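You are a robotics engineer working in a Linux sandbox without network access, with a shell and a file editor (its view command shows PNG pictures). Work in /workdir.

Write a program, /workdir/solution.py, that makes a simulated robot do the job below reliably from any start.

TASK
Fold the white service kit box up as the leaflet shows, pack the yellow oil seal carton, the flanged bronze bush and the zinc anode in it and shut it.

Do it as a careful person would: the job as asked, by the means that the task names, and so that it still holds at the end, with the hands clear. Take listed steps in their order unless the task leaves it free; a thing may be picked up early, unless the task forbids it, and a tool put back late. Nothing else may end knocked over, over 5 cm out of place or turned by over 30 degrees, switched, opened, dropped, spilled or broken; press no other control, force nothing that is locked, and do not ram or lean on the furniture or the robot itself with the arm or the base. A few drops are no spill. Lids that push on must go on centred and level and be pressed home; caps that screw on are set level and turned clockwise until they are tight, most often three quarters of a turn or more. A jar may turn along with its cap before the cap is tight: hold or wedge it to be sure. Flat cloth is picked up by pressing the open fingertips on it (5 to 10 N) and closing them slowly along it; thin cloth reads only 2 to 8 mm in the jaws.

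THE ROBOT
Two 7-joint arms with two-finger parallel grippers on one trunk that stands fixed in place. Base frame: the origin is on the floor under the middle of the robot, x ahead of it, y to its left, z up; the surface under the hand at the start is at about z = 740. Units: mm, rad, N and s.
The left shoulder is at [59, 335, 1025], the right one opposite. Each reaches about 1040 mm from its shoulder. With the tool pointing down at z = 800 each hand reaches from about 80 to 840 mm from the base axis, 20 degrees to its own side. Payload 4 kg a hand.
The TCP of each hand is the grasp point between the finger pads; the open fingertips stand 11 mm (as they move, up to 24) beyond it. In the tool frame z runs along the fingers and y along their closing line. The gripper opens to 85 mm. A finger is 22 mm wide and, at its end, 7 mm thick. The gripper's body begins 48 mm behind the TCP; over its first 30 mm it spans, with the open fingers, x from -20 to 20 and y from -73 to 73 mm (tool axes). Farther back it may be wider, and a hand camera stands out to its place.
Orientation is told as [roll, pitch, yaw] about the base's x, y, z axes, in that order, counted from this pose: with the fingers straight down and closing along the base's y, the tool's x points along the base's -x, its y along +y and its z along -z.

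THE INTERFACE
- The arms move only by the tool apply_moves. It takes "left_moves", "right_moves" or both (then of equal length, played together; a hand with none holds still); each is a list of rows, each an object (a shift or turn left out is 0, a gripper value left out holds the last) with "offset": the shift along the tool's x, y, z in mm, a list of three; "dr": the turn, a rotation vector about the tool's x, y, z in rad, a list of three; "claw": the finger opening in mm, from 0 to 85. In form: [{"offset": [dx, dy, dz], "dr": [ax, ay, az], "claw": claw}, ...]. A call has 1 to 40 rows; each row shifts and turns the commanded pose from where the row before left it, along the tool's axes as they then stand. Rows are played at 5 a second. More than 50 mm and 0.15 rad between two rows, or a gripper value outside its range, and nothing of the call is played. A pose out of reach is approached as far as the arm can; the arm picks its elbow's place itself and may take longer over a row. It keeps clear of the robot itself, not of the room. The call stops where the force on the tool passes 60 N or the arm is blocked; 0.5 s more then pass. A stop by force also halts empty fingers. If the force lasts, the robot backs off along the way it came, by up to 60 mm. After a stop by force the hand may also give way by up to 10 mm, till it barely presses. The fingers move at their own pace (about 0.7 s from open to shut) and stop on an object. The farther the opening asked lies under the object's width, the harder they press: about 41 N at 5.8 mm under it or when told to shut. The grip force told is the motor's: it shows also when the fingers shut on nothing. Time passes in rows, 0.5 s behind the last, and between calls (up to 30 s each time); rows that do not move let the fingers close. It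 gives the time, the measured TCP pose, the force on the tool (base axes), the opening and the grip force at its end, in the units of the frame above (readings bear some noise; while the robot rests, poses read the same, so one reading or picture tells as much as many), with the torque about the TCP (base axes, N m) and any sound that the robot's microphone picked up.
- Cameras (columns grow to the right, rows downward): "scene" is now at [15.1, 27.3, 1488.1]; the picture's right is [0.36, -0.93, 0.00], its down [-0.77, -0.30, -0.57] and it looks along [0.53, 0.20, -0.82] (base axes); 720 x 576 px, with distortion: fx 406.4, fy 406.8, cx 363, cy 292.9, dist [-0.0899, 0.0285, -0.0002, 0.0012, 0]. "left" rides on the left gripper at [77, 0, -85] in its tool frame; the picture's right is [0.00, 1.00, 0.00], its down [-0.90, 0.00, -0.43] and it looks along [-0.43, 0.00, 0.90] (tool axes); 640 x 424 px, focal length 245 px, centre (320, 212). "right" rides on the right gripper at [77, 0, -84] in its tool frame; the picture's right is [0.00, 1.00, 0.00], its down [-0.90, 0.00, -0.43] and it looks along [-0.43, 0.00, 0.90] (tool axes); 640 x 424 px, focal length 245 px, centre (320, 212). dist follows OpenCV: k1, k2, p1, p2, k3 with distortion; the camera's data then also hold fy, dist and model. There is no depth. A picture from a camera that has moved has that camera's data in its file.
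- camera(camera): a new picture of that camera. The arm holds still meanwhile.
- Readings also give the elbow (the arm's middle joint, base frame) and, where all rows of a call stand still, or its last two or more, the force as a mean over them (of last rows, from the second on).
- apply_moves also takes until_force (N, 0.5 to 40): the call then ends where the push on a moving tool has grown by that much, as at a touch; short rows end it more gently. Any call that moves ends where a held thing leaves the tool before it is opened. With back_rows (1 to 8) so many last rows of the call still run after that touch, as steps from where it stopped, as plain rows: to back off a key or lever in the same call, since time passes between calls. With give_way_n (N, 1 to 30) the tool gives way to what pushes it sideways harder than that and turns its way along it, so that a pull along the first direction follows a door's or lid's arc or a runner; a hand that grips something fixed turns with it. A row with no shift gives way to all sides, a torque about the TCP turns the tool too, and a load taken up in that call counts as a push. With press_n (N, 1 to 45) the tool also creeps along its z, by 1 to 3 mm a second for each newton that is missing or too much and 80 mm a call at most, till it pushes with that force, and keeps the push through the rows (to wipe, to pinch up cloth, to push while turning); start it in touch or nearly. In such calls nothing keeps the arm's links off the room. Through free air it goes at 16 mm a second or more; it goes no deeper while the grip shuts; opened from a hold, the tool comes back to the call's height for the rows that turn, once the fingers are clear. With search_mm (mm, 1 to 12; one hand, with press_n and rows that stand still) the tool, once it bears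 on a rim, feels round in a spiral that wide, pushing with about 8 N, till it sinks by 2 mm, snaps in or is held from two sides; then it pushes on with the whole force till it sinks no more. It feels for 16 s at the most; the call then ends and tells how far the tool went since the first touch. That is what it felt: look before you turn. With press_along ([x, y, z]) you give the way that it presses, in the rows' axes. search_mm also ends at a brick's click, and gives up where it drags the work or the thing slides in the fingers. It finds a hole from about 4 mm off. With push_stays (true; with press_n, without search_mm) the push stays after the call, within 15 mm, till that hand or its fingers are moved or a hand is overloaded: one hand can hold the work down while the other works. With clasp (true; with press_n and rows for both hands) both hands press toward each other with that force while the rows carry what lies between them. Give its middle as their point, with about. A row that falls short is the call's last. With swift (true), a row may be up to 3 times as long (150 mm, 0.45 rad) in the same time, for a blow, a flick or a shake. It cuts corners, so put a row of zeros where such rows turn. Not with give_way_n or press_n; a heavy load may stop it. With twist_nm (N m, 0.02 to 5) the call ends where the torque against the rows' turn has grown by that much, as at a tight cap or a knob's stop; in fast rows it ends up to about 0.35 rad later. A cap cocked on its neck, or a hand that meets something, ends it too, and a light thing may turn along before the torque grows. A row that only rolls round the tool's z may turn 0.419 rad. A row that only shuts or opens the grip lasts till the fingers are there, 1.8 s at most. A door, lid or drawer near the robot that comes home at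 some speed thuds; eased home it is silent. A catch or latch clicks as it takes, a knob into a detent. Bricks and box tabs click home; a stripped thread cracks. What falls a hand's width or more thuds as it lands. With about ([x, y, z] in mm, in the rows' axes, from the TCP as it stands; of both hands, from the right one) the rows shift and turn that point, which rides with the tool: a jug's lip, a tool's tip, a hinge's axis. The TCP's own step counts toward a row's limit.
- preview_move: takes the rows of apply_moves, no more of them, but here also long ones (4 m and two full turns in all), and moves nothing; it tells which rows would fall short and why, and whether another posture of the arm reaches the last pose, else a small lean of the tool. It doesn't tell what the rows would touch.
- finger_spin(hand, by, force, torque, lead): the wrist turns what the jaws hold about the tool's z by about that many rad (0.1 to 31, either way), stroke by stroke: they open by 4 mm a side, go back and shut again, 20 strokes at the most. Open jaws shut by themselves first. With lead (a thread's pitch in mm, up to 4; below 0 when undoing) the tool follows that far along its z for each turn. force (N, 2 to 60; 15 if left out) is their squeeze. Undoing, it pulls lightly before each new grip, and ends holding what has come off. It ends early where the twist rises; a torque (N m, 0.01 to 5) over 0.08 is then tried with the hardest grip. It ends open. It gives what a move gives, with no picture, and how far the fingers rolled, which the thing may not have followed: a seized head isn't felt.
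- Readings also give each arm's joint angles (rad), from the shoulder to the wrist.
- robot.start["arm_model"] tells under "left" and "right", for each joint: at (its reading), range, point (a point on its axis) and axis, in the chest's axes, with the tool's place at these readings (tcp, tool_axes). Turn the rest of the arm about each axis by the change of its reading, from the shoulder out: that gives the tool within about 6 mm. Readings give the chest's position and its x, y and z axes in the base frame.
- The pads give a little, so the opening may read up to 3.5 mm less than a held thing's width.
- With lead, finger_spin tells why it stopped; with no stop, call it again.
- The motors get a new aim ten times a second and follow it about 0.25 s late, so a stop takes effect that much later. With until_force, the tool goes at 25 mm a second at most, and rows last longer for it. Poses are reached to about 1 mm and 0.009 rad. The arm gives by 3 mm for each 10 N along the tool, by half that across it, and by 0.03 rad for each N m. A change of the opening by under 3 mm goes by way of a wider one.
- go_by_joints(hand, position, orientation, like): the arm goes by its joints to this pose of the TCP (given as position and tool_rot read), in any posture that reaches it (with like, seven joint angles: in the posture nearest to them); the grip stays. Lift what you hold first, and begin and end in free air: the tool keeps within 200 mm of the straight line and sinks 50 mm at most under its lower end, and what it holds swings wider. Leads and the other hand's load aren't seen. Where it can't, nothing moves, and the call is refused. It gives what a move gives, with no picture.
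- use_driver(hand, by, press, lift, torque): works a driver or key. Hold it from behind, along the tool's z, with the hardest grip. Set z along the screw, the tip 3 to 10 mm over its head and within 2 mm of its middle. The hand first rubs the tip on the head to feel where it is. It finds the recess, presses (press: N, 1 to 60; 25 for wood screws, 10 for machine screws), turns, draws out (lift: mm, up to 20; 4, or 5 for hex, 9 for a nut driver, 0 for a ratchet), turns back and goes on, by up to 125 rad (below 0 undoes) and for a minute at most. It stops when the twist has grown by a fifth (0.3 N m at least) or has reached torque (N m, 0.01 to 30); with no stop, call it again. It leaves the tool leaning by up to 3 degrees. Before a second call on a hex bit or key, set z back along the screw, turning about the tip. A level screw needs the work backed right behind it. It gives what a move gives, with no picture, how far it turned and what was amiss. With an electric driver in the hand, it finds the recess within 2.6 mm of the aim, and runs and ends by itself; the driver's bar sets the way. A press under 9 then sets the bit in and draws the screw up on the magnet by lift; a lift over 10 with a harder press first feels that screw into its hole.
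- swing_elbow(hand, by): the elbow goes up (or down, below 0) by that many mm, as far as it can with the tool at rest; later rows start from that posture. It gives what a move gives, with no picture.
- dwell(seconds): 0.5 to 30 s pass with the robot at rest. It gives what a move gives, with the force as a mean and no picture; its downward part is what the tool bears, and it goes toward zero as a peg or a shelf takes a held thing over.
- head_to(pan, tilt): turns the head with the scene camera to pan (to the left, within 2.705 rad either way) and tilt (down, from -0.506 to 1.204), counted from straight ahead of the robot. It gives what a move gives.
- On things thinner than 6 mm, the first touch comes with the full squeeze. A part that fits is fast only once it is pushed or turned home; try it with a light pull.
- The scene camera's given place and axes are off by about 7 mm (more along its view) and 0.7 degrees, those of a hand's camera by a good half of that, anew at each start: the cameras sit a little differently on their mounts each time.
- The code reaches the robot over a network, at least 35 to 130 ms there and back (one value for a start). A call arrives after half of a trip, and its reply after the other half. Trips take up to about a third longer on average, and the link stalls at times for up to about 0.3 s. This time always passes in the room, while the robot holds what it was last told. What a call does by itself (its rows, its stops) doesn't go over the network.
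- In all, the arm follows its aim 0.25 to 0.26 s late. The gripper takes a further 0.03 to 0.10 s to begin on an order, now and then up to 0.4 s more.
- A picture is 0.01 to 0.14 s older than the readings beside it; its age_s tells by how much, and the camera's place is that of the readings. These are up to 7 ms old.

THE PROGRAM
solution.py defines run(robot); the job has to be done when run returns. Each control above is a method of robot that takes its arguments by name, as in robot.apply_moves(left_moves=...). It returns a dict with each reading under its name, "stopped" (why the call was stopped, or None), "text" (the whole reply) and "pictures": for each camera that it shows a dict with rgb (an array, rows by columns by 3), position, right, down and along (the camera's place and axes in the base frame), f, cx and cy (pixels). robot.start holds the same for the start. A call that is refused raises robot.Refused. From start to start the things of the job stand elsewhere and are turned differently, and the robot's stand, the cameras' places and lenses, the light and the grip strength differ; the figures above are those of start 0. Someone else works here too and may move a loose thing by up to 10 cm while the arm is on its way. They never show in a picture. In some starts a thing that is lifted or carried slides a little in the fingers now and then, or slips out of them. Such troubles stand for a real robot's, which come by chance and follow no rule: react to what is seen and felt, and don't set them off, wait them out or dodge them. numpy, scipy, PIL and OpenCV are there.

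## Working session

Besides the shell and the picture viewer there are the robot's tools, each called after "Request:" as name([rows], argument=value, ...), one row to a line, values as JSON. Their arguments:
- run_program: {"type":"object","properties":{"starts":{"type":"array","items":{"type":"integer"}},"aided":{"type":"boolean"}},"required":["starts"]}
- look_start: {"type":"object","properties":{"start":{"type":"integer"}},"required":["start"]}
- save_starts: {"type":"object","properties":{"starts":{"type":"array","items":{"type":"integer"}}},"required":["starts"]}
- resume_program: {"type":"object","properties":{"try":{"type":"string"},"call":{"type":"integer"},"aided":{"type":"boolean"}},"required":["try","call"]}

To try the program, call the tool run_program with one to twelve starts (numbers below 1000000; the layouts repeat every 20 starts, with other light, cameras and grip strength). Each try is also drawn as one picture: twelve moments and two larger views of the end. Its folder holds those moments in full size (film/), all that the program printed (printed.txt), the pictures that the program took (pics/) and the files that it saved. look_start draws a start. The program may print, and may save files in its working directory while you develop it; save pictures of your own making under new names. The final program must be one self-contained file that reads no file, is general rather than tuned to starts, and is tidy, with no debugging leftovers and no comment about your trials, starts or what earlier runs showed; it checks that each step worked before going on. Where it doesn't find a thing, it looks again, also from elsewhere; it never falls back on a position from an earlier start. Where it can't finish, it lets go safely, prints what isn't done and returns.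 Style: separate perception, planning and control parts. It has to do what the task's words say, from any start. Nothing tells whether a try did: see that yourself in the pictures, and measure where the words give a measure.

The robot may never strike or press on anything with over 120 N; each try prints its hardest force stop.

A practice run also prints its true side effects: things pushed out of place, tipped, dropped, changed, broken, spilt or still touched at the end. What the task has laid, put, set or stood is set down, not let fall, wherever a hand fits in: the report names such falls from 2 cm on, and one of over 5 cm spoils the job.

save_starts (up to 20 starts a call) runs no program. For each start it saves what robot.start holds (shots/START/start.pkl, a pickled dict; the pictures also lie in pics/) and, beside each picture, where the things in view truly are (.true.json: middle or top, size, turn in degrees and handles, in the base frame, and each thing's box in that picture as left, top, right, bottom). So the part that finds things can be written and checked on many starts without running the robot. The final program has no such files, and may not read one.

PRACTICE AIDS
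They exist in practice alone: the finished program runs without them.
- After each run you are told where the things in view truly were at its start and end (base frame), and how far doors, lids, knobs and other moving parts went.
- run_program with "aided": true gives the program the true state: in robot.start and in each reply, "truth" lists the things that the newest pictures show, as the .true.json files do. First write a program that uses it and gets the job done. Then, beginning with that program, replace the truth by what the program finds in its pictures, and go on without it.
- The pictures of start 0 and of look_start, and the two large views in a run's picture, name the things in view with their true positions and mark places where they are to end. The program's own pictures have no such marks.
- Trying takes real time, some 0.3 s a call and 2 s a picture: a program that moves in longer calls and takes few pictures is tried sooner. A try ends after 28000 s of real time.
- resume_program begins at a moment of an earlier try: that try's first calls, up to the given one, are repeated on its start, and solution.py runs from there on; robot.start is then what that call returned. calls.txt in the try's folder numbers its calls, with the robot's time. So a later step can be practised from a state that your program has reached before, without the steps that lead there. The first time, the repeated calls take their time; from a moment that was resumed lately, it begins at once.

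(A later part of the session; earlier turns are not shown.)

```bash
cd /workdir; cat src/c_plan.py
```

```text
# ======================================================================================
# Planning
# ======================================================================================

SHOULDER = {hand: vec(60, 335 * s, 1025) for hand, s in SIDE.items()}
WRIST = 333.0
FINGERTIPS = np.array([[x, y, z] for x in (-11, 11) for y, z in ((-6, 0), (6, 0), (-11.5, 6), (11.5, 6))], float)
NO_PUSH = np.zeros(3)
CLEAR_Z = 72.0
BENCH_PUSH = 4.0


@dataclass(frozen=True)
class Stance:
    """How a hand is turned: its spin about the vertical and the wrist's lean to the back and left."""
    spin: float
    back: float = 0.0
    left: float = 0.0

    @property
    def axes(self):
        return turn(self.back * V) @ turn(-self.left * U) @ turn(self.spin * Z)

    def extent(self, direction):
        """How far the closed fingertips stand out from their middle in this direction."""
        return float(np.max(FINGERTIPS @ self.axes.T @ direction))

    def at(self, tip, opening=0.0, push=NO_PUSH, claw=None):
        return Pose(np.asarray(tip, float), self.axes, opening, push, opening if claw is None else claw)

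    def against(self, point, direction, force):
        """Closed fingertips pressing on a face at `point`."""
        return self.at(point - direction * self.extent(direction), push=force * direction)


@dataclass(frozen=True)
class Pose:
    """The middle between the fingertips, the hand's turn, the gap of the fingers and their push."""
    tip: np.ndarray
    axes: np.ndarray
    opening: float
    push: np.ndarray
    claw: float

    def shifted(self, by):
        return replace(self, tip=self.tip + by, push=NO_PUSH)

    def raised_to(self, z):
        return self.shifted(Z * max(0.0, z - self.tip[2]))

    def pushing(self, push):
        return replace(self, push=push)

    def opened(self, claw):
        """The same place for the hand's body, with the fingers told another gap."""
        return replace(self, claw=min(85.0, claw))

    def moved(self, own_frame, frame):
        """This pose, given in its own frame, as seen in another."""
        rotation = frame.axes.T @ own_frame.axes
        tip = frame.local(own_frame.world(self.tip))
        return replace(self, tip=tip, axes=rotation @ self.axes, push=rotation @ self.push)


def clear_height(box):
    """How high the fingertips have to be to pass over the box."""
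    return max(CLEAR_Z, np.vstack(box.solids)[:, 2].max() + 26)


def upright(hand):
    return Stance(180 * SIDE[hand])


def parked(hand, spin=None, z=130.0, opening=0.0):
    """Beside the box and out of the scene camera's view of it."""
    return Stance(180 * SIDE[hand] if spin is None else spin).at((40, 215 * SIDE[hand], z), opening)


def aside(hand):
    """In the base frame, out of the scene camera's view of the work and off the wall on the right."""
    return upright(hand).at((380, 85 + 395 * SIDE[hand], 300), 85)


ASIDE_JOINTS = {"left": [-0.33, 0.12, 0.1, 1.72, 0.0, 1.3, 0.46], "right": [0.0, 0.12, -0.13, 1.77, 0.0, 1.25, -0.12]}


def overlooking(hand):
    """In the base frame, where the hands' cameras see the box from two different slopes."""
    return Stance(270 * SIDE[hand]).at((470 + 100 * SIDE[hand], 140 + 230 * SIDE[hand], 200), 85)


def survey_poses(place):
    """Poses in the base frame from which each hand's camera sees the blank from two opposite sides."""
    middle = np.clip(BASE.local(place.world(50 * U)), (400, 90, 170), (500, 170, 170))
    return [{"left": Stance(270).at(middle + 130 * V, 85), "right": Stance(-270).at(middle - 130 * V, 85)},
            {"left": Stance(90).at(middle + 20 * V, 85), "right": Stance(-180).at(middle - 260 * V, 85)},
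            {"left": Stance(180).at(middle + 260 * V, 85), "right": Stance(-90).at(middle - 20 * V, 85)}]


# ---- Where to work and how to get the box there ----

BENCH_MIDDLE = Place(480, 50)
EASIEST = Place(420, 140)


def reach_margin(hand, tips):
    """How far the wrist over these fingertips stays within its reach and off the other shoulder."""
    own, other = (np.linalg.norm(tips + WRIST * Z - SHOULDER[name], axis=-1) for name in (hand, OTHER[hand]))
    return np.min([own - 245, 725 - own, other - 200], axis=0)


def filled(*corners, spacing=25.0):
    """Points that cover a shape which is symmetric about U, given the corners of its left half."""
    us, vs = np.array(corners, float).T
    stations = np.union1d(us, np.arange(us[0], us[-1], spacing))
    return np.array([(u, across, 0) for u, v in zip(stations, np.interp(stations, us, vs))
                     for across in np.linspace(-v, v, int(2 * v / spacing) + 2)])


@dataclass(frozen=True, eq=False)
class Stage:
    """What some steps need of the box's place: free room, points within each arm's reach, and
    so much bench in front of the floor."""
    room: np.ndarray
    reaches: dict
    support: float

    def merit(self, bench, xs, ys, yaw):
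        def spread(points):
            return Place(0, 0, yaw).world(points) + np.stack([xs, ys, 0 * xs], axis=-1)[..., None, :]

        room = bench.clearance(spread(self.room)).min(axis=-1)
        support = spread([(-FLOOR_U - self.support, v, 0) for v in (-FLOOR_V, FLOOR_V)])[..., 0].min(axis=-1) - bench.edge
        reach = np.min([reach_margin(hand, spread([(u, v, 0) for u, v in tips])).min(axis=-1)
                        for hand, tips in self.reaches.items()], axis=0)
        return (np.interp(room, [0, 1, 10, 30], [-150, -30, 0, 6])
                + np.interp(support, [-80, -15, 0, 20], [-300, -40, 0, 4])
                + np.interp(reach, [-100, 0, 25, 70], [-300, -30, 0, 8])
                - 0.02 * np.hypot(xs - EASIEST.x, ys - EASIEST.y) - 0.4 * abs(yaw) - 3 * max(0, abs(yaw) - 16))

    def best_place(self, bench):
        xs, ys = (grid.ravel() for grid in np.meshgrid(np.arange(300.0, 541, 5), np.arange(0.0, 381, 10)))
        options = []
        for yaw in range(-15, 16, 5):
            merit = self.merit(bench, xs, ys, yaw)
            best = int(np.argmax(merit))
            options.append((merit[best], Place(xs[best], ys[best], yaw)))
        return max(options, key=lambda option: option[0])[1]

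    def loss(self, bench, place, best):
        return self.merit(bench, *vec(best.x, best.y), best.yaw) - self.merit(bench, *vec(place.x, place.y), place.yaw)


WALL_STAGE = Stage(filled((-195, 135), (-110, 160), (-20, 180), (20, 180), (110, 160), (205, 138), (264, 86)),
                   {"left": [(-45, 140), (-78, 66), (96, 134), (0, 165), (96, 60)],
                    "right": [(-190, -20), (-140, -120), (96, -134), (96, -60), (0, -165)]}, 20)
LID_STAGE = Stage(filled((-80, 125), (60, 130), (140, 168), (205, 168), (270, 100), (312, 65)),
                  {"left": [(286, 15), (177, 150), (-100, 15)],
                   "right": [(177, -150), (177, -70), (2, 58), (-146, -184)]}, 10)
PACK_STAGE = Stage(filled((-80, 125), (200, 125), (250, 60)),
                   {"left": [(230, 15), (-100, 15)], "right": [(115, -130), (2, 58), (-146, -184)]}, 10)


@dataclass(frozen=True)
class Clasp:
    """Two opposite edges between which the closed hands can slide the box, as long as its
    creases lie within the given angles."""
    middle: np.ndarray
    axis: np.ndarray
    half_span: float
    creases: dict

    def suits(self, shape):
        return all(low < shape[name] < high for name, (low, high) in self.creases.items())

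    def pose(self, hand, gap=0.0, force=0.0, above=None):
        outwards = SIDE[hand] * self.axis
        push = -force * outwards - BENCH_PUSH * Z * (self.middle[2] == 0)
        pose = upright(hand).at(self.middle + (self.half_span + gap) * outwards, push=push)
        return pose if above is None else pose.raised_to(above)

    def usable(self, bench, places):
        usable = np.ones(len(places), bool)
        for hand in HANDS:
            tips = np.array([place.world(self.pose(hand, 4).tip) for place in places])
            camera_sticks_out = SIDE[hand] * self.axis[0] > 0
            usable &= (reach_margin(hand, tips) > 5) & (bench.clearance(tips) > (34 if camera_sticks_out else 21))
            usable &= (tips[:, 0] > bench.edge + 8) | (self.middle[2] > 10)
        return usable


def _lying(*names):
    return dict.fromkeys(names, (-8, 8))


CLASPS = (
    *(Clasp(vec(u, 0, 0), V, FLOOR_V + WALL + 6, _lying("left side", "right side")) for u in (0, 40, -40)),
    Clasp(vec(-20, 0, 28), V, FLOOR_V + HALF + 11.5, {"inner wall": (75, 110), **_lying("floor")}),
    Clasp(vec(78, 0, 26), V, FLOOR_V + HALF + 11.5, {"floor": (32, 52)}),
    Clasp(vec(177, 0, 0), V, LID_V + WING + 6, _lying("left wing", "right wing", "back wall")),
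    Clasp(vec(52, 0, 0), U, 208 + 11, _lying("front wall", "back wall", "flap")),
)


def next_stroke(bench, box, goal):
    """The clasp and the places with which to begin the best way to `goal`. Such a way slides to
    where there is room to turn, turns and slides on, and may change its clasp between."""
    clasps = [clasp for clasp in CLASPS if clasp.suits(box.shape)]
    outline = BASE.local(Rim.placed(replace(box, place=BASE), RIM.points[::4], RIM.owners[::4]))

    def route(x, y):
        stops = [box.place, Place(x, y, box.place.yaw), Place(x, y, goal.yaw), goal]
        places = stops[:1]
        for a, b in zip(stops, stops[1:]):
            count = int(np.ceil(max(a.distance(b) / 14, abs(wrapped(b.yaw - a.yaw)) / 4)))
            places += [a.towards(b, (index + 1) / count) for index in range(count)]
        return places

    def rated(places):
        usable = np.array([clasp.usable(bench, places) for clasp in clasps])
        strokes, done = [], 0
        while (runs := np.cumprod(usable[:, done:], axis=1).sum(axis=1)).max() > 1:
            strokes.append((clasps[np.argmax(runs)], places[done:done + runs.max()]))
            done += runs.max() - 1
        room = bench.clearance(np.array([place.world(outline) for place in places])).min(axis=1)
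        inside = np.array([place.x for place in places]) - bench.edge
        cost = (len(places) + 8 * len(strokes) + 20 * (len(places) - 1 - done)
                + np.interp(room, [0, 6, 20], [40, 4, 0]).sum() + 2 * np.maximum(50 - inside, 0).sum())
        return cost, strokes

    turning_spots = [(box.place.x, box.place.y)]
    turning_spots += [(goal.x + dx, goal.y + dy) for dx in range(-60, 91, 30) for dy in range(-90, 121, 30)]
    ways = [way for way in (rated(route(x, y)) for x, y in turning_spots if clasps) if way[1]]
    if not ways:
        raise Setback("the box offers no edges to slide it by")
    return min(ways, key=lambda way: way[0])[1][0]


# ---- Sides, wings and flap ----

@dataclass(frozen=True)
class Hold:
    """A hand that pins the box to the bench and leans against the other hand's push."""
    hand: str
    spot: tuple
    stance: Stance
    push: np.ndarray

    @property
    def pose(self):
        return self.stance.against(vec(*self.spot, CARD), -Z, 0)


@dataclass(frozen=True)
class Fold:
    """A panel that a closed hand lifts off the bench by its edge and then bends past upright, so
    that it springs back to its `rest`: the least angle that will do, and the usual one."""
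    panel: str
    hand: str
    hinge: np.ndarray
    out: np.ndarray
    depth: float
    stiffness: float
    edge_push: float
    overbend: float
    last_push: float
    rest: tuple
    hold: Hold
    viewpoint: tuple

    @property
    def stance(self):
        return upright(self.hand)

    @property
    def flank(self):
        """Half the width of the fingertips towards the panel: at their end and farther up."""
        return (11.0, 11.0) if self.out[0] else (6.0, 11.5)

    def outside(self, gap, z):
        return self.stance.at((self.hinge + self.out * (self.depth + self.flank[0] + gap)) * (1, 1, 0) + Z * z)

    def on_edge(self, angle, extra=0.0):
        along, normal = swung(self.out, angle)
        tip = self.hinge + (self.depth - 1) * along - HALF * normal + (self.flank[0] - extra) * self.out
        lift = np.interp(angle, [0, 5, 15], [-BENCH_PUSH, self.stiffness / 3, self.stiffness])
        return self.stance.at(tip, push=lift * normal - np.interp(angle, [35, 85], [self.edge_push, 5]) * along)

    def lift(self, extra):
        """The way that carries the edge up, and the way off it."""
        path = [self.on_edge(angle, extra) for angle in np.arange(0, 86, 5)]
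        away = path[-1].shifted(14 * self.out + 8 * Z)
        return path, [away, away.raised_to(CLEAR_Z), self.stance.at(self.viewpoint)]

    def behind(self, angle, force, preload=0.0):
        along, normal = swung(self.out, angle)
        overlap = np.interp(angle, [90, 130], [0.3, 0.18]) * self.depth
        tip = self.hinge + self.flank[1] * self.out - HALF * normal
        if angle <= 90:
            tip = tip + self.depth * along - overlap * Z
        else:
            tip = tip + (self.depth - overlap) * along
            tip = tip - normal * ((tip - self.hinge) @ normal + HALF + self.stance.extent(normal))
        return self.stance.at(np.maximum(tip, (-np.inf, -np.inf, 2)), push=force * normal - preload * along)

    def bend(self, start, top):
        path = [self.behind(angle, np.interp(angle, [130, 146], [self.stiffness, self.last_push]),
                            np.interp(angle, [30, 65], [self.stiffness, 0]))
                for angle in np.linspace(min(start, 60), top, 18)]
        return [path[0].shifted(12 * self.out), path[0]] + path

    def let_go(self, top):
        unloaded = self.behind(top, 0)
        away = unloaded.shifted(14 * self.out + 28 * Z)
        return [unloaded, away, away.raised_to(CLEAR_Z), self.stance.at(self.viewpoint)]


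def side_fold(hand):
    s = SIDE[hand]
    hold = Hold(OTHER[hand], (0, -45 * s), Stance(-180 * s, left=-12 * s), 4 * s * V - 36 * Z)
    return Fold(f"{hand} side", hand, hinge=vec(0, s * FLOOR_V, HALF), out=s * V, depth=WALL, stiffness=3.6, edge_push=16,
                overbend=153, last_push=13, rest=(78, 88), hold=hold, viewpoint=(0, 162 * s, CLEAR_Z))


def wing_fold(hand):
    s = SIDE[hand]
    hold = Hold(OTHER[hand], (172, -45 * s), Stance(-180 * s, left=-12 * s), 4 * s * V - 36 * Z)
    return Fold(f"{hand} wing", hand, hinge=vec(177, s * LID_V, HALF), out=s * V, depth=WING, stiffness=4.2, edge_push=16,
                overbend=162, last_push=7, rest=(88, 96), hold=hold, viewpoint=(177, 150 * s, CLEAR_Z))


FLAP_HOLD = Hold("right", (165, -20), Stance(-270, left=-25), 8 * U - 38 * Z)
FLAP_FOLD = Fold("flap", "left", hinge=vec(FLAP_U, 15, HALF), out=U, depth=FLAP, stiffness=7.0, edge_push=20,
                 overbend=100, last_push=7, rest=(44, 58), hold=FLAP_HOLD, viewpoint=(215, 110, 85))


# ---- Ears ----

def ear_push(hand, end, angle):
    """The fingertips low against the outer face of an ear that is swung in by `angle`."""
    s, f = SIDE[hand], {"front": -1, "back": 1}[end]
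    c, n = np.cos(np.radians(angle)), np.sin(np.radians(angle))
    along, normal = f * c * U - s * n * V, -f * n * U - s * c * V
    stance = Stance(180 * s, np.interp(angle, [20, 75], [10, 0]) * (f < 0), s * np.interp(angle, [50, 100], [6, 0]))
    return stance.against(vec(f * EAR_U, s * 102.2, 9) + 36 * along - HALF * normal, normal, 1.4)


def ear_paths(hand, end, start):
    """The way down beside the ear, the way that bends it and the way out again."""
    bend = [ear_push(hand, end, angle) for angle in np.linspace(start, 160, 18)]
    beside = bend[0].shifted(22 * SIDE[hand] * V)
    back = [ear_push(hand, end, angle).pushing(NO_PUSH) for angle in (135, 110, 85, 62)]
    return [beside.raised_to(CLEAR_Z), beside], bend + bend[-1:] * 14, back + [back[-1].raised_to(CLEAR_Z)]


def side_nudge(hand):
    """Sets a side upright again after its ears have levered it outwards."""
    fold = side_fold(hand)
    outside = fold.stance.at(140 * fold.out + 31 * Z)
    return ([outside.raised_to(CLEAR_Z), outside], [fold.behind(angle, 2) for angle in np.linspace(60, 95, 4)],
            [outside, outside.raised_to(CLEAR_Z)])


# ---- The front wall, which rolls over the ears and locks into the floor ----

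ROLLER = Stance(-270)
FRONT_HINGE = vec(-FLOOR_U, -20, HALF)
FRONT_LOOKOUT = ROLLER.at((-60, -130, CLEAR_Z))
FRONT_LIFT_HOLD = Hold("left", (-20, 30), Stance(180, 15, 12), -4 * V - 36 * Z)
FRONT_ROLL_HOLD = Hold("left", (28, 35), Stance(180, 15, 12), -4 * U - 33 * Z)


def is_rolled(box):
    """The front wall stays upright only while the inner wall is caught behind it."""
    return box.shape["front wall"] > 68


def front_edge(angle, extra=0.0):
    """The fingertips against the right edge of the front's strip, lifting it by friction."""
    along, normal = swung(-U, angle)
    tip = vec(-FLOOR_U, -108 + extra, HALF) + 76 * along - HALF * normal
    return ROLLER.at(tip, push=13 * V + np.interp(angle, [0, 5, 15], [-BENCH_PUSH, 1.2, 3.5]) * normal)


def on_strip(wall, top=0.0, inner=0.0, distance=INNER_WALL):
    """A point on the inner wall's outer face and its inward normal, for these three crease angles."""
    point = FRONT_HINGE
    for length, angle in ((WALL, wall), (WALL_TOP, wall + top), (distance, wall + top + inner)):
        along, normal = swung(-U, angle)
        point = point + length * along
    return point - HALF * normal, normal


def front_fork(wall, top, opening=5.0, force=0.0):
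    """The fingers loosely round the strip, down to the crease on top of the front wall."""
    tip = FRONT_HINGE + WALL * swung(-U, wall)[0] + 1.5 * swung(-U, wall + top)[0]
    return Stance(-270, back=wall + top - 90, left=-6).at(tip, opening, -force * Z)


def front_scoop(wall, top, inner):
    """The way down round the strip with open fingers, and the way that stands it up between them."""
    if wall + top + inner > 55:
        crease, end = front_fork(wall, top).tip, on_strip(wall, top, inner)[0]
        entry = ROLLER.at(((crease[0] + end[0]) / 2, crease[1], crease[2] + 2), abs(crease[0] - end[0]) + 32)
        return entry, [front_fork(wall, 90 - wall, 30)] + [front_fork(wall, 90 - wall)] * 3 + [front_fork(75, 15)] * 6
    stance, poses = Stance(-270, back=-8), []
    for angle in np.linspace(max(10, wall - 5), 62, 9):
        end, normal = on_strip(angle)
        pad = np.maximum(end - np.interp(angle, [30, 60], [14, 22]) * stance.axes @ Z, (-np.inf, -np.inf, 2))
        push = 3.2 * normal - np.interp(angle, [10, 15, 30, 62], [0, 7, 7, 0]) * swung(-U, angle)[0]
        poses.append(stance.at(pad + 35 * stance.axes @ -V, 70, push))
    return poses[0].shifted(-10 * U), poses + [front_fork(60, 22, 30)] + [front_fork(58, 30)] * 3


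def front_curl():
    """Creases the top of the wall over the inner fingertip, and the way out again."""
    bend = [front_fork(wall, top, force=7) for wall, top in ((50, 45), (40, 64), (30, 85))]
    opened = front_fork(45, 55, 40)
    return bend, [front_fork(45, 55)] + [opened] * 3 + [opened.shifted(65 * opened.axes @ Z)]


def front_roll_in():
    """The inner finger raises the wall by the strip and swings the strip in, while the outer one
    comes down behind the wall and backs it."""
    def straddling(angles, distance, force, outer, lean):
        stance = Stance(-270, back=-lean)
        point, normal = on_strip(*angles, distance)
        across, up = stance.axes @ -V, stance.axes @ Z
        corners = np.array([0 * up, 6 * across, 11.5 * across + 6 * up])
        pad = point - corners[np.argmax(corners @ normal)]
        opening = np.clip((pad[0] - outer) / across[0], 0, 46)
        return stance.at(pad - across * opening / 2, opening, force * (normal if normal[0] > 0 else normal[2] * Z))

    stages = [((14, 44, 2), 32, 0, -200, 5), ((33, 46, 2), 32, 1, -200, 5), ((56, 56, 4), 31, 3, -200, 9),
              ((76, 68, 7), 29, 4, -100, 12), ((84, 74, 9), 29, 5, -80, 14), ((88, 82, 11), 30, 6, -70, 14)]
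    stages += [((89, 92, 16), 32, 7, -66, 12)] * 3 + [((89, 96, 28), 35, 7, -66, 8)] * 3
    swing = [((89, 96, 40), 36, 7, -66, 5), ((89, 96, 52), 37, 7, -66, 2), ((89, 96, 62), 37, 5, -66, 0)]
    return [straddling(*stage) for stage in stages], [straddling(*stage) for stage in swing for _ in range(3)]


FRONT_PINCH = ROLLER.at((RIDGE_U, -20, 9), 10, claw=0)


def front_squeeze():
    """The inner fingertip slides down to the floor, where it has the best leverage, and shuts on the inner wall."""
    closing = [ROLLER.at((-66 + opening / 2, -20, 6), opening) for opening in (33, 28, 23, 18)]
    return [closing[0].pushing(-10 * Z)] * 5 + closing + [FRONT_PINCH] * 5


def on_ridge(stance, v):
    return stance.against(vec(RIDGE_U, v, RIM_Z), -Z, 0)


# ---- The back wall ----

BACK_WALL_HOLD = Hold("left", (83, 10), Stance(180, 36, 8), -5 * U - 36 * Z)


def tray_push(angle, force=0.0, gap=0.0):
    """The fingertips against the front wall while the floor stands at `angle` to the bench."""
    along, normal = swung(-U, angle)
    point = vec(FLOOR_U, -15, HALF) + (2 * FLOOR_U + HALF + gap) * along + 24 * normal
    return upright("right").at(point - 11 * U, push=-force * along)


def tray_paths(start):
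    """The way that folds the floor up square to the back wall, the way that eases it back and the way off it."""
    fold = [tray_push(start)] + [tray_push(angle, 10) for angle in np.linspace(start, 87, 18)]
    ease = [tray_push(angle, 5) for angle in np.linspace(87, 54, 6)]
    off = tray_push(54, gap=15)
    return fold, ease, [off, off.raised_to(160), parked("right", z=160)]


# ---- The lid ----

RIDGE_STANCE = Stance(-15, -15, -20)
BLOCKER = Stance(-180, 6, -25)
ROUND_THE_BOX = [Stance(-15, 0, -8).at((-70, -175, 110)), Stance(-90).at((0, -195, 120)),
                 Stance(-180, 6, -8).at((95, -165, 110))]
LID_LOOKOUTS = {"left": Stance(270).at((80, 200, 190), 85), "right": Stance(-180).at((50, -205, 140), 85)}


def on_lid(wall, lid, distance):
    """A point on the lid's outer face and its inward normal."""
    along, normal = swung(U, wall + lid)
    return vec(FLOOR_U, 0, HALF) + WALL * swung(U, wall)[0] + distance * along - HALF * normal, normal


def flap_grip(wall, opening=0.0, pull=0.0, back_off=0.0):
    """The fingers round the standing flap while the back wall stands at `wall` to the bench."""
    point, normal = on_lid(wall, 0, LID + pull)
    stance = Stance(270, back=-np.interp(wall, [15, 80], [0, 35]))
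    return stance.at(point + HALF * normal + 20 * V + stance.axes @ Z * (13 + back_off), opening)


def lid_push(wall, lid, inset, opening, tilt=0.0, force=1.5):
    """The far finger on the lid, `inset` from the flap's crease; the near one in front of the flap."""
    point, normal = on_lid(wall, lid, LID - inset)
    point = point + U * inset * max(0.0, normal[2])
    return Stance(270, back=-tilt).at(point + 15 * V - turn(-tilt * V) @ U * opening / 2, opening, force * normal)


def lid_swing(start, end):
    """Pushes the lid from one pair of angles of the back wall and the lid to another."""
    count = 2 + int(np.abs(np.subtract(end, start)).sum() / 10)
    return [lid_push(wall, lid, np.interp(wall, [35, 90], [28, 15]), 70) for wall, lid in np.linspace(start, end, count)]


def lid_tuck():
    """The near finger draws the flap in behind the front wall, and the far one lowers the lid."""
    stages = [(66, 24, 3, 1), (66, 32, 6, 3), (66, 40, 9, 5), (66, 46, 10, 7),
              (70, 45, 10, 7), (74, 44, 10, 7), (78, 43, 10, 7)]
    poses = []
    for lid, inset, tilt, force in stages:
        pose = lid_push(90, lid, inset, 46, tilt)
        poses += [pose.pushing(pose.push + force * U)] * 2
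    blocks = [back_block(force) for *_, force in stages for _ in range(2)]
    return poses + [lid_push(90, 80, 43, 46, 9)], blocks + [back_block()]


def lid_home():
    """The far finger takes the lid down until the near one stands on the front wall."""
    path = [lid_push(90, lid, inset, 46, tilt) for lid, inset, tilt in ((84, 42.5, 5), (88, 42, 1), (90.5, 41.5, -1.2))]
    return path + [path[-1].shifted(-10 * Z)]


def back_block(force=0.0):
    return BLOCKER.against(vec(FLOOR_U + HALF + 1.5, 10, 22), -U, force)


# ---- The parts ----

GRASP_Z = 10.0
HOVER_Z = 85.0
PACKER = Stance(-90)
OVER_THE_BOX = PACKER.at((0, -20, 130), 85)


def grasp_pose(part, place, obstacles):
    """The right hand shut on a part, turned so that its fingers keep clear of these points and
    leant where the arm would not reach; all in the base frame."""
    tip = vec(place.x, place.y, GRASP_Z)
    span = SHOULDER["right"][:2] - tip[:2]
    length = np.linalg.norm(span)
    lean = np.degrees(np.arcsin(np.clip((length - np.clip(length, 275, 685)) / WRIST, -0.35, 0.35))) * span / length

    def merit(spin):
        fingers = tip[:2] + np.outer((1, -1), turn(spin * Z)[:2, 1]) * (part.grip / 2 + 15)
        room = np.linalg.norm(fingers[:, None] - obstacles[:, :2], axis=-1).min()
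        return min(room, 35) - 0.03 * abs(spin + 90)

    spins = wrapped(place.yaw + np.arange(0, 180, part.symmetry) + 90, 180) - 90
    return Stance(max(spins, key=merit), *lean).at(tip, part.grip, claw=0)


def carry_path(part, grasp):
    """Up, round the open lid and over the walls to the part's spot."""
    u, v, _ = grasp.tip
    stops = [(0, np.copysign(215, v)), part.spot] if u > 40 and abs(v) > FLOOR_V else [part.spot]
    return [grasp.raised_to(CLEAR_Z)] + [PACKER.at((*stop, CLEAR_Z), part.grip, claw=0) for stop in stops]


def lies_inside(place, box):
    u, v, _ = box.place.local(place.world(np.zeros(3)))
    return abs(u) < FLOOR_U and abs(v) < FLOOR_V


def is_stowed(part, place, box):
    """Whether a part at `place` lies on its own spot and leaves room for the lid's wings."""
    middle, corners = (box.place.local(place.world(points)) for points in (np.zeros(3), np.vstack(part.solids)))
    return np.linalg.norm(middle[:2] - part.spot) < 11 and np.abs(corners[:, 1]).max() < LID_V - 6
```

```bash
cd /workdir; cat src/d_control.py; cat dev/hook.py
```

```text
# ======================================================================================
# Control
# ======================================================================================

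DOWN = np.diag([-1.0, 1.0, -1.0])
ROW_TURN = 0.14
ROWS_PER_CALL = 40
JOINT_GIVE = 1e-6 * np.diag([0.96, 1.16, 1.06, 0.79, 0.21, 1.56, 0.0])
TOOL_GIVE = np.diag([0.18, 0.18, 0.28])
MOST_GIVE = 34.0


def finger_reach(opening):
    """How far the fingertips stand beyond the TCP."""
    return np.sqrt(57.5 ** 2 - (37 - (85.4 - np.clip(opening, 0, 85)) / 2) ** 2) - 33


def lean_and_spin(hand, rotation):
    """Splits a tool's rotation into a lean and a spin that lies within the wrist's range."""
    up = -rotation[:, 2]
    lean = np.cross(Z, up) / np.sinc(np.arccos(np.clip(up[2], -1, 1)) / np.pi) * 180 / np.pi
    level = turn(lean).T @ rotation @ DOWN
    middle = 135 * SIDE[hand]
    return np.append(lean[:2], middle + wrapped(np.degrees(np.arctan2(level[1, 0], level[0, 0])) - middle))


def rotation_between(first, second):
    return Rotation.from_matrix(first.T @ second).as_rotvec()


class Arms:
    """Plays poses as rows, keeps track of what each hand is told and makes up for the arms' give."""

    def __init__(self, robot):
        self.robot, self.reading, self.place = robot, robot.start, BASE
        self.aim = {hand: self.measured(hand) for hand in HANDS}
        self.claw = {hand: min(85.0, self.opening(hand)) for hand in HANDS}
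        self.clicks = 0

    def measured(self, hand):
        rotation = Rotation.from_euler("xyz", self.reading[f"{hand}_tool_rot"]).as_matrix() @ DOWN
        return np.array(self.reading[f"{hand}_position"], float), rotation

    def opening(self, hand):
        return float(self.reading[f"{hand}_gripper_width"])

    def push(self, hand):
        """The force that the hand exerts, in the box's frame."""
        return -np.array(self.reading[f"{hand}_force"], float) @ self.place.axes

    def pose(self, hand):
        position, rotation = self.measured(hand)
        tip = self.place.local(position + rotation[:, 2] * finger_reach(self.opening(hand)))
        return Pose(tip, self.place.axes.T @ rotation @ DOWN, self.opening(hand), NO_PUSH, self.claw[hand])

    def give(self, hand):
        """The arm's compliance at the TCP in base axes, in mm per N."""
        model = self.robot.start["arm_model"][hand]
        rotation, shift, joints = np.eye(3), np.zeros(3), []
        for point, axis, at, angle in zip(model["point"], model["axis"], model["at"], self.reading[f"{hand}_joint angles"]):
            point, axis = rotation @ point + shift, rotation @ axis
            joints.append((point, axis))
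            own = turn(np.degrees(angle - at) * axis)
            rotation, shift = own @ rotation, own @ (shift - point) + point
        tcp, tool = rotation @ model["tcp"] + shift, self.measured(hand)[1]
        levers = np.array([np.cross(axis, tcp - point) for point, axis in joints])
        return levers.T @ JOINT_GIVE @ levers + tool @ TOOL_GIVE @ tool.T

    def stiffness(self, hand, direction):
        """In N per mm, along a direction in the box's frame."""
        direction = self.place.axes @ direction
        return 1 / (direction @ self.give(hand) @ direction)

    def _target(self, hand, pose):
        rotation = self.place.axes @ pose.axes @ DOWN
        position = self.place.world(pose.tip) - rotation[:, 2] * finger_reach(pose.opening)
        give = self.give(hand) @ self.place.axes @ pose.push
        return position + give / max(1.0, np.linalg.norm(give) / MOST_GIVE), rotation, float(pose.claw)

    def _subdivided(self, targets, step):
        """Equally long lists of targets, no two of them more than a row apart."""
        ways = {hand: [] for hand in targets}
        last = {hand: self.aim[hand] for hand in targets}
        for index in range(max(map(len, targets.values()))):
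            legs = {}
            for hand, way in targets.items():
                position, rotation, claw = way[min(index, len(way) - 1)]
                start, start_rotation = last[hand]
                legs[hand] = start, position, lean_and_spin(hand, start_rotation), lean_and_spin(hand, rotation), claw
                last[hand] = position, rotation
            count = max(max(np.linalg.norm(b - a) / step, np.radians(np.linalg.norm(d - c)) / ROW_TURN)
                        for a, b, c, d, _ in legs.values())
            count = max(1, int(np.ceil(count - 0.02)))
            for share in np.arange(1, count + 1) / count:
                for hand, (a, b, c, d, claw) in legs.items():
                    x, y, spin = c + share * (d - c)
                    ways[hand].append((a + share * (b - a), turn((x, y, 0)) @ turn(spin * Z) @ DOWN, claw))
        return ways

    def _rows(self, hand, way):
        rows = []
        for position, rotation, claw in way:
            last_position, last_rotation = self.aim[hand]
            rows.append({"offset": ((position - last_position) @ last_rotation).tolist(),
                         "dr": rotation_between(last_rotation, rotation).tolist(), "claw": claw})
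            self.aim[hand], self.claw[hand] = (position, rotation), claw
        return rows

    def _settle(self, hand, lost):
        """Corrects the tracked aim by the reading: fully after a stop, gently in free air."""
        position, rotation = self.measured(hand)
        push = self.place.axes @ self.push(hand)
        aim, aim_rotation = self.aim[hand]
        loaded = np.linalg.norm(push) > 2.5
        if lost or (not loaded and np.linalg.norm(position - aim) > 4):
            self.aim[hand] = position + loaded * self.give(hand) @ push, rotation
        elif not loaded:
            halfway = Rotation.from_rotvec(rotation_between(aim_rotation, rotation) / 2).as_matrix()
            self.aim[hand] = (aim + position) / 2, aim_rotation @ halfway

    def move(self, step=40.0, until_force=None, **paths):
        """Takes each named hand through its poses; returns whether a touch ended the move."""
        targets = {hand: [self._target(hand, pose) for pose in (path if isinstance(path, list) else [path])]
                   for hand, path in paths.items()}
        options = {} if until_force is None else {"until_force": until_force}
        interruptions = 0
        while any(targets.values()):
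            kept = {hand: [(*self.aim[hand], self.claw[hand])] for hand in HANDS}
            ways = self._subdivided(targets, step)
            rows = {f"{hand}_moves": self._rows(hand, way[:ROWS_PER_CALL]) for hand, way in ways.items()}
            self.reading = self.robot.apply_moves(**rows, **options)
            text, stopped = self.reading["text"], self.reading["stopped"]
            self.clicks += text.count("click")
            short = re.search(r"\(row (\d+):.*short by ([\d.]+) mm", text)
            for hand in HANDS:
                if stopped or hand in ways:
                    self._settle(hand, lost=bool(stopped or short))
            if short:
                interruptions += 1
                if float(short[2]) > 8 or interruptions > 4:
                    raise Setback("a pose is out of reach")
                targets = {hand: way[int(short[1]):] for hand, way in ways.items()}
            elif not stopped:
                targets = {hand: way[ROWS_PER_CALL:] for hand, way in ways.items()}
            elif "left the tool" in text and interruptions < 4:
                interruptions += 1
                row = re.search(r"stopped in row (\d+)", text)
                targets = {**kept, **{hand: way[int(row[1]) - 1 if row else 0:] for hand, way in ways.items()}}
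            elif until_force is not None:
                return True
            else:
                raise Setback(f"an arm was stopped: {stopped}")
        return False

    def swing(self, hand, pose, joints):
        """Goes to a pose through free air, in the posture nearest to these joint angles."""
        position, rotation, _ = self._target(hand, pose)
        orientation = Rotation.from_matrix(rotation @ DOWN).as_euler("xyz")
        self.reading = self.robot.go_by_joints(hand=hand, position=position.tolist(),
                                               orientation=orientation.tolist(), like=joints)
        self._settle(hand, lost=True)

    def press(self, hand, pose, push):
        """Bears on something at `pose`, straight down at first, until the hand exerts `push`."""
        asked = 0.9 * push[2] * Z
        self.move(8, **{hand: [pose, pose.pushing(asked)]})
        for _ in range(3):
            missing = push - self.push(hand)
            if np.linalg.norm(missing) < 3.5:
                break
            asked = asked + missing
            self.move(8, **{hand: pose.pushing(asked)})

    def ease_off(self, hand, z):
        """Takes the load off a hand and lifts it straight up to `z`."""
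        pose = self.pose(hand)
        self.move(15, **{hand: [pose, pose.shifted(15 * Z)]})
        return pose.raised_to(z)

    def wait(self, seconds):
        self.reading = self.robot.dwell(seconds=seconds)

    def turn_head(self, pan, tilt):
        self.reading = self.robot.head_to(pan=pan, tilt=tilt)

    def picture(self, camera):
        return self.robot.camera(camera=camera)["pictures"][camera]

    def limbs(self, but=None):
        """Spheres that cover the arms."""
        spheres = []
        for hand in HANDS:
            if hand != but:
                position, rotation = self.measured(hand)
                for x, z, radius in ((0, -50, 55), (0, -95, 58), (72, -105, 50), (30, -125, 50)):
                    spheres.append([*(position + rotation @ (x, 0, z)), radius])
                joints = [position - 140 * rotation[:, 2], position - 309 * rotation[:, 2],
                          np.array(self.reading[f"{hand}_elbow"], float), SHOULDER[hand]]
                for a, b, radius in zip(joints, joints[1:], (50, 65, 72)):
                    spheres += [[*centre, radius] for centre in np.linspace(a, b, 10)]
        return np.array(spheres)



# ---------------- development hook ----------------
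import builtins, pickle, sys, time, traceback
np.set_printoptions(precision=1, suppress=True, linewidth=220)
PFX = 'white service kit box'
NAMES = {'lid flap': 'flap', 'left lid wing': 'left wing', 'right lid wing': 'right wing', 'front wall top': 'wall top', 'inner front wall': 'inner wall'}
SHORT = lambda k: ''.join(w[0] for w in k.split()).upper() if ' ' in k else k


class Spy:
    def __init__(s, robot):
        s.r, s.start, s.Refused = robot, robot.start, robot.Refused
        s.T, s.log, s.n, s.job, s.seen, s.now = {}, [], 0, None, {}, {}
        s.f = open('trace.txt', 'w'); s.take(robot.start)

    def take(s, r):
        t = r.get('truth') or []
        if isinstance(t, dict): t = t.get('things', [])
        for x in t:
            s.T[x['name']] = x
            if 'now' in x and x['name'].startswith(PFX):
                k = x['name'].replace(PFX, '').strip(); s.now[NAMES.get(k, k)] = x['now']
        if any(x['name'] == PFX for x in t): s.now['floor'] = s.T[PFX].get('tilt', 0)

    def place(s):
        b = s.T[PFX]; yaw = wrapped(b['yaw'] + 90); w = s.T.get(PFX + ' back wall')
        if b.get('tilt') and w: return Place(w['pivot'][0] - FLOOR_U * np.cos(np.radians(yaw)), w['pivot'][1] - FLOOR_U * np.sin(np.radians(yaw)), yaw)
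        return Place(b['centre'][0], b['centre'][1], yaw)

    def say(s, *a):
        print(*a, file=s.f); s.f.flush()

    def __getattr__(s, name):
        def call(**kw):
            r = getattr(s.r, name)(**kw); s.n += 1; s.take(r); a = s.job.arms
            where = [f.name + ':' + str(f.lineno) for f in traceback.extract_stack()[:-1] if hasattr(Job, f.name) and f.name not in ('run', 'view', 'look', 'find', 'attempt')][-2:]
            e = {k: v for k, v in r.items() if k not in ('pictures', 'truth')}
            e.update(n=s.n, call=name, where=where, aim=dict(a.aim), T=dict(s.T), now=dict(s.now), box=s.job.box and (vars(s.job.box.place), s.job.box.shape),
                     hands=[h for h in HANDS if h + '_moves' in kw], mounts={k: v.copy() for k, v in s.job.mounts.items()})
            if name == 'camera':
                p = dict(r['pictures'][kw['camera']]); p['rgb'] = cv2.imencode('.png', np.ascontiguousarray(p['rgb']))[1]
                e.update(camera=kw['camera'], picture=p, limbs=a.limbs(but=kw['camera']))
            s.log.append(e)
            o = f"{s.n} {r.get('t', 0):.0f}s {where[-1] if where else ''} {kw.get('camera', '')}"
            if name != 'camera':
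                old, a.reading = a.reading, r
                for h in (e['hands'] or HANDS):
                    d = (a.measured(h)[0] - a.aim[h][0]) @ a.place.axes
                    o += f" |{h[0]} {a.pose(h).tip.round().astype(int)} e{d.round().astype(int)} P{a.push(h).round().astype(int)} w{a.opening(h):.0f}"
                a.reading = old
                ex = [l[:110] for l in r['text'].split('\n') if not l.startswith(('left_', 'right_', 't:', 'chest', 'head', 'stops so far')) and 'joints allow' not in l]
                o += ' ' + ' '.join(ex)
            ch = {k: v for k, v in s.now.items() if abs(v - s.seen.get(k, 0)) >= 2}; s.seen.update(ch)
            o += ' ' + ' '.join(f'{SHORT(k)}={v:.0f}' for k, v in ch.items())
            if PFX in s.T:
                p = s.place(); q = s.seen.get('place')
                if q is None or p.distance(q) > 1.5 or abs(p.yaw - q.yaw) > 1: o += f' box({p.x:.0f},{p.y:.0f},{p.yaw:.0f})'; s.seen['place'] = p
            for k, x in s.T.items():
                if not k.startswith(PFX) and 'centre' in x:
                    c = vec(*x['centre'])
                    if k in s.seen and np.linalg.norm(c - s.seen[k]) > 4: o += f" {k.split()[-1]}@{c.round().astype(int)}"; s.seen[k] = c
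                    s.seen.setdefault(k, c)
            if name == 'camera' and o.split()[-1] == kw['camera']: return r
            s.say(re.sub(r'\[ +', '[', re.sub(' +', ' ', o)))
            return r
        return call


def run(robot):
    spy = Spy(robot); job = Job(spy); spy.job = job
    real_locate, real_search = locate, search_part

    def watched_locate(views, box, creases):
        found, n = real_locate(views, box, creases)
        if PFX not in spy.T:
            spy.say('   seen', n, vec(found.place.x, found.place.y, found.place.yaw), ' '.join(f'{SHORT(k)}={found.shape[k]:.0f}' for k in creases))
            return found, n
        true = Box(spy.place(), {**box.shape, **{k: v - (k == 'back wall') * spy.now.get('floor', 0) for k, v in spy.now.items() if k in creases}})
        p = found.place; d = vec(p.x - true.place.x, p.y - true.place.y, wrapped(p.yaw - true.place.yaw))
        bad = np.abs(d).max() > 3.5; wrong = [k for k in creases if abs(found.shape[k] - true.shape[k]) > 8]
        spy.say('   st', n, d, 'BADPLACE' if bad else '', ' '.join(f'{SHORT(k)}={found.shape[k]:.0f}/{true.shape[k]:.0f}' for k in creases), 'BADANGLE' if wrong else '')
        if AID and bad: found = replace(found, place=true.place)
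        if AID and wrong: found = replace(found, shape=true.shape)
        return found, n

    def watched_search(view, part, *a, **k):
        score, p = real_search(view, part, *a, **k)
        t = next((x for n, x in spy.T.items() if n.endswith(part.name)), None)
        spy.say('   part', part.name, view.camera, k, f'{score:.2f}', vec(p.x - t['centre'][0], p.y - t['centre'][1], wrapped(p.yaw - t['yaw'], part.symmetry)) if t else vec(p.x, p.y, p.yaw))
        return score, p

    def loud(*a):
        spy.say('!!', *a); builtins.print(*a)

    globals().update(locate=watched_locate, search_part=watched_search, print=lambda *a, **k: builtins.print(*a, **k) if k else loud(*a))
    steps = job.steps()
    if RESUME:
        RESUME(job, spy)
    job.steps = lambda: [replace(s, action=lambda s=s: (spy.say('==', s.name), s.action())) for s in steps[FIRST:LAST]]
    try:
        job.run()
    except Exception:
        spy.say(traceback.format_exc()); builtins.print(traceback.format_exc()[-600:])
    finally:
        pickle.dump(spy.log, open('log.pkl', 'wb'))
        builtins.print(spy.n, 'calls', ' '.join(f'{SHORT(k)}={v:.0f}' for k, v in spy.now.items() if k in TOP))
```

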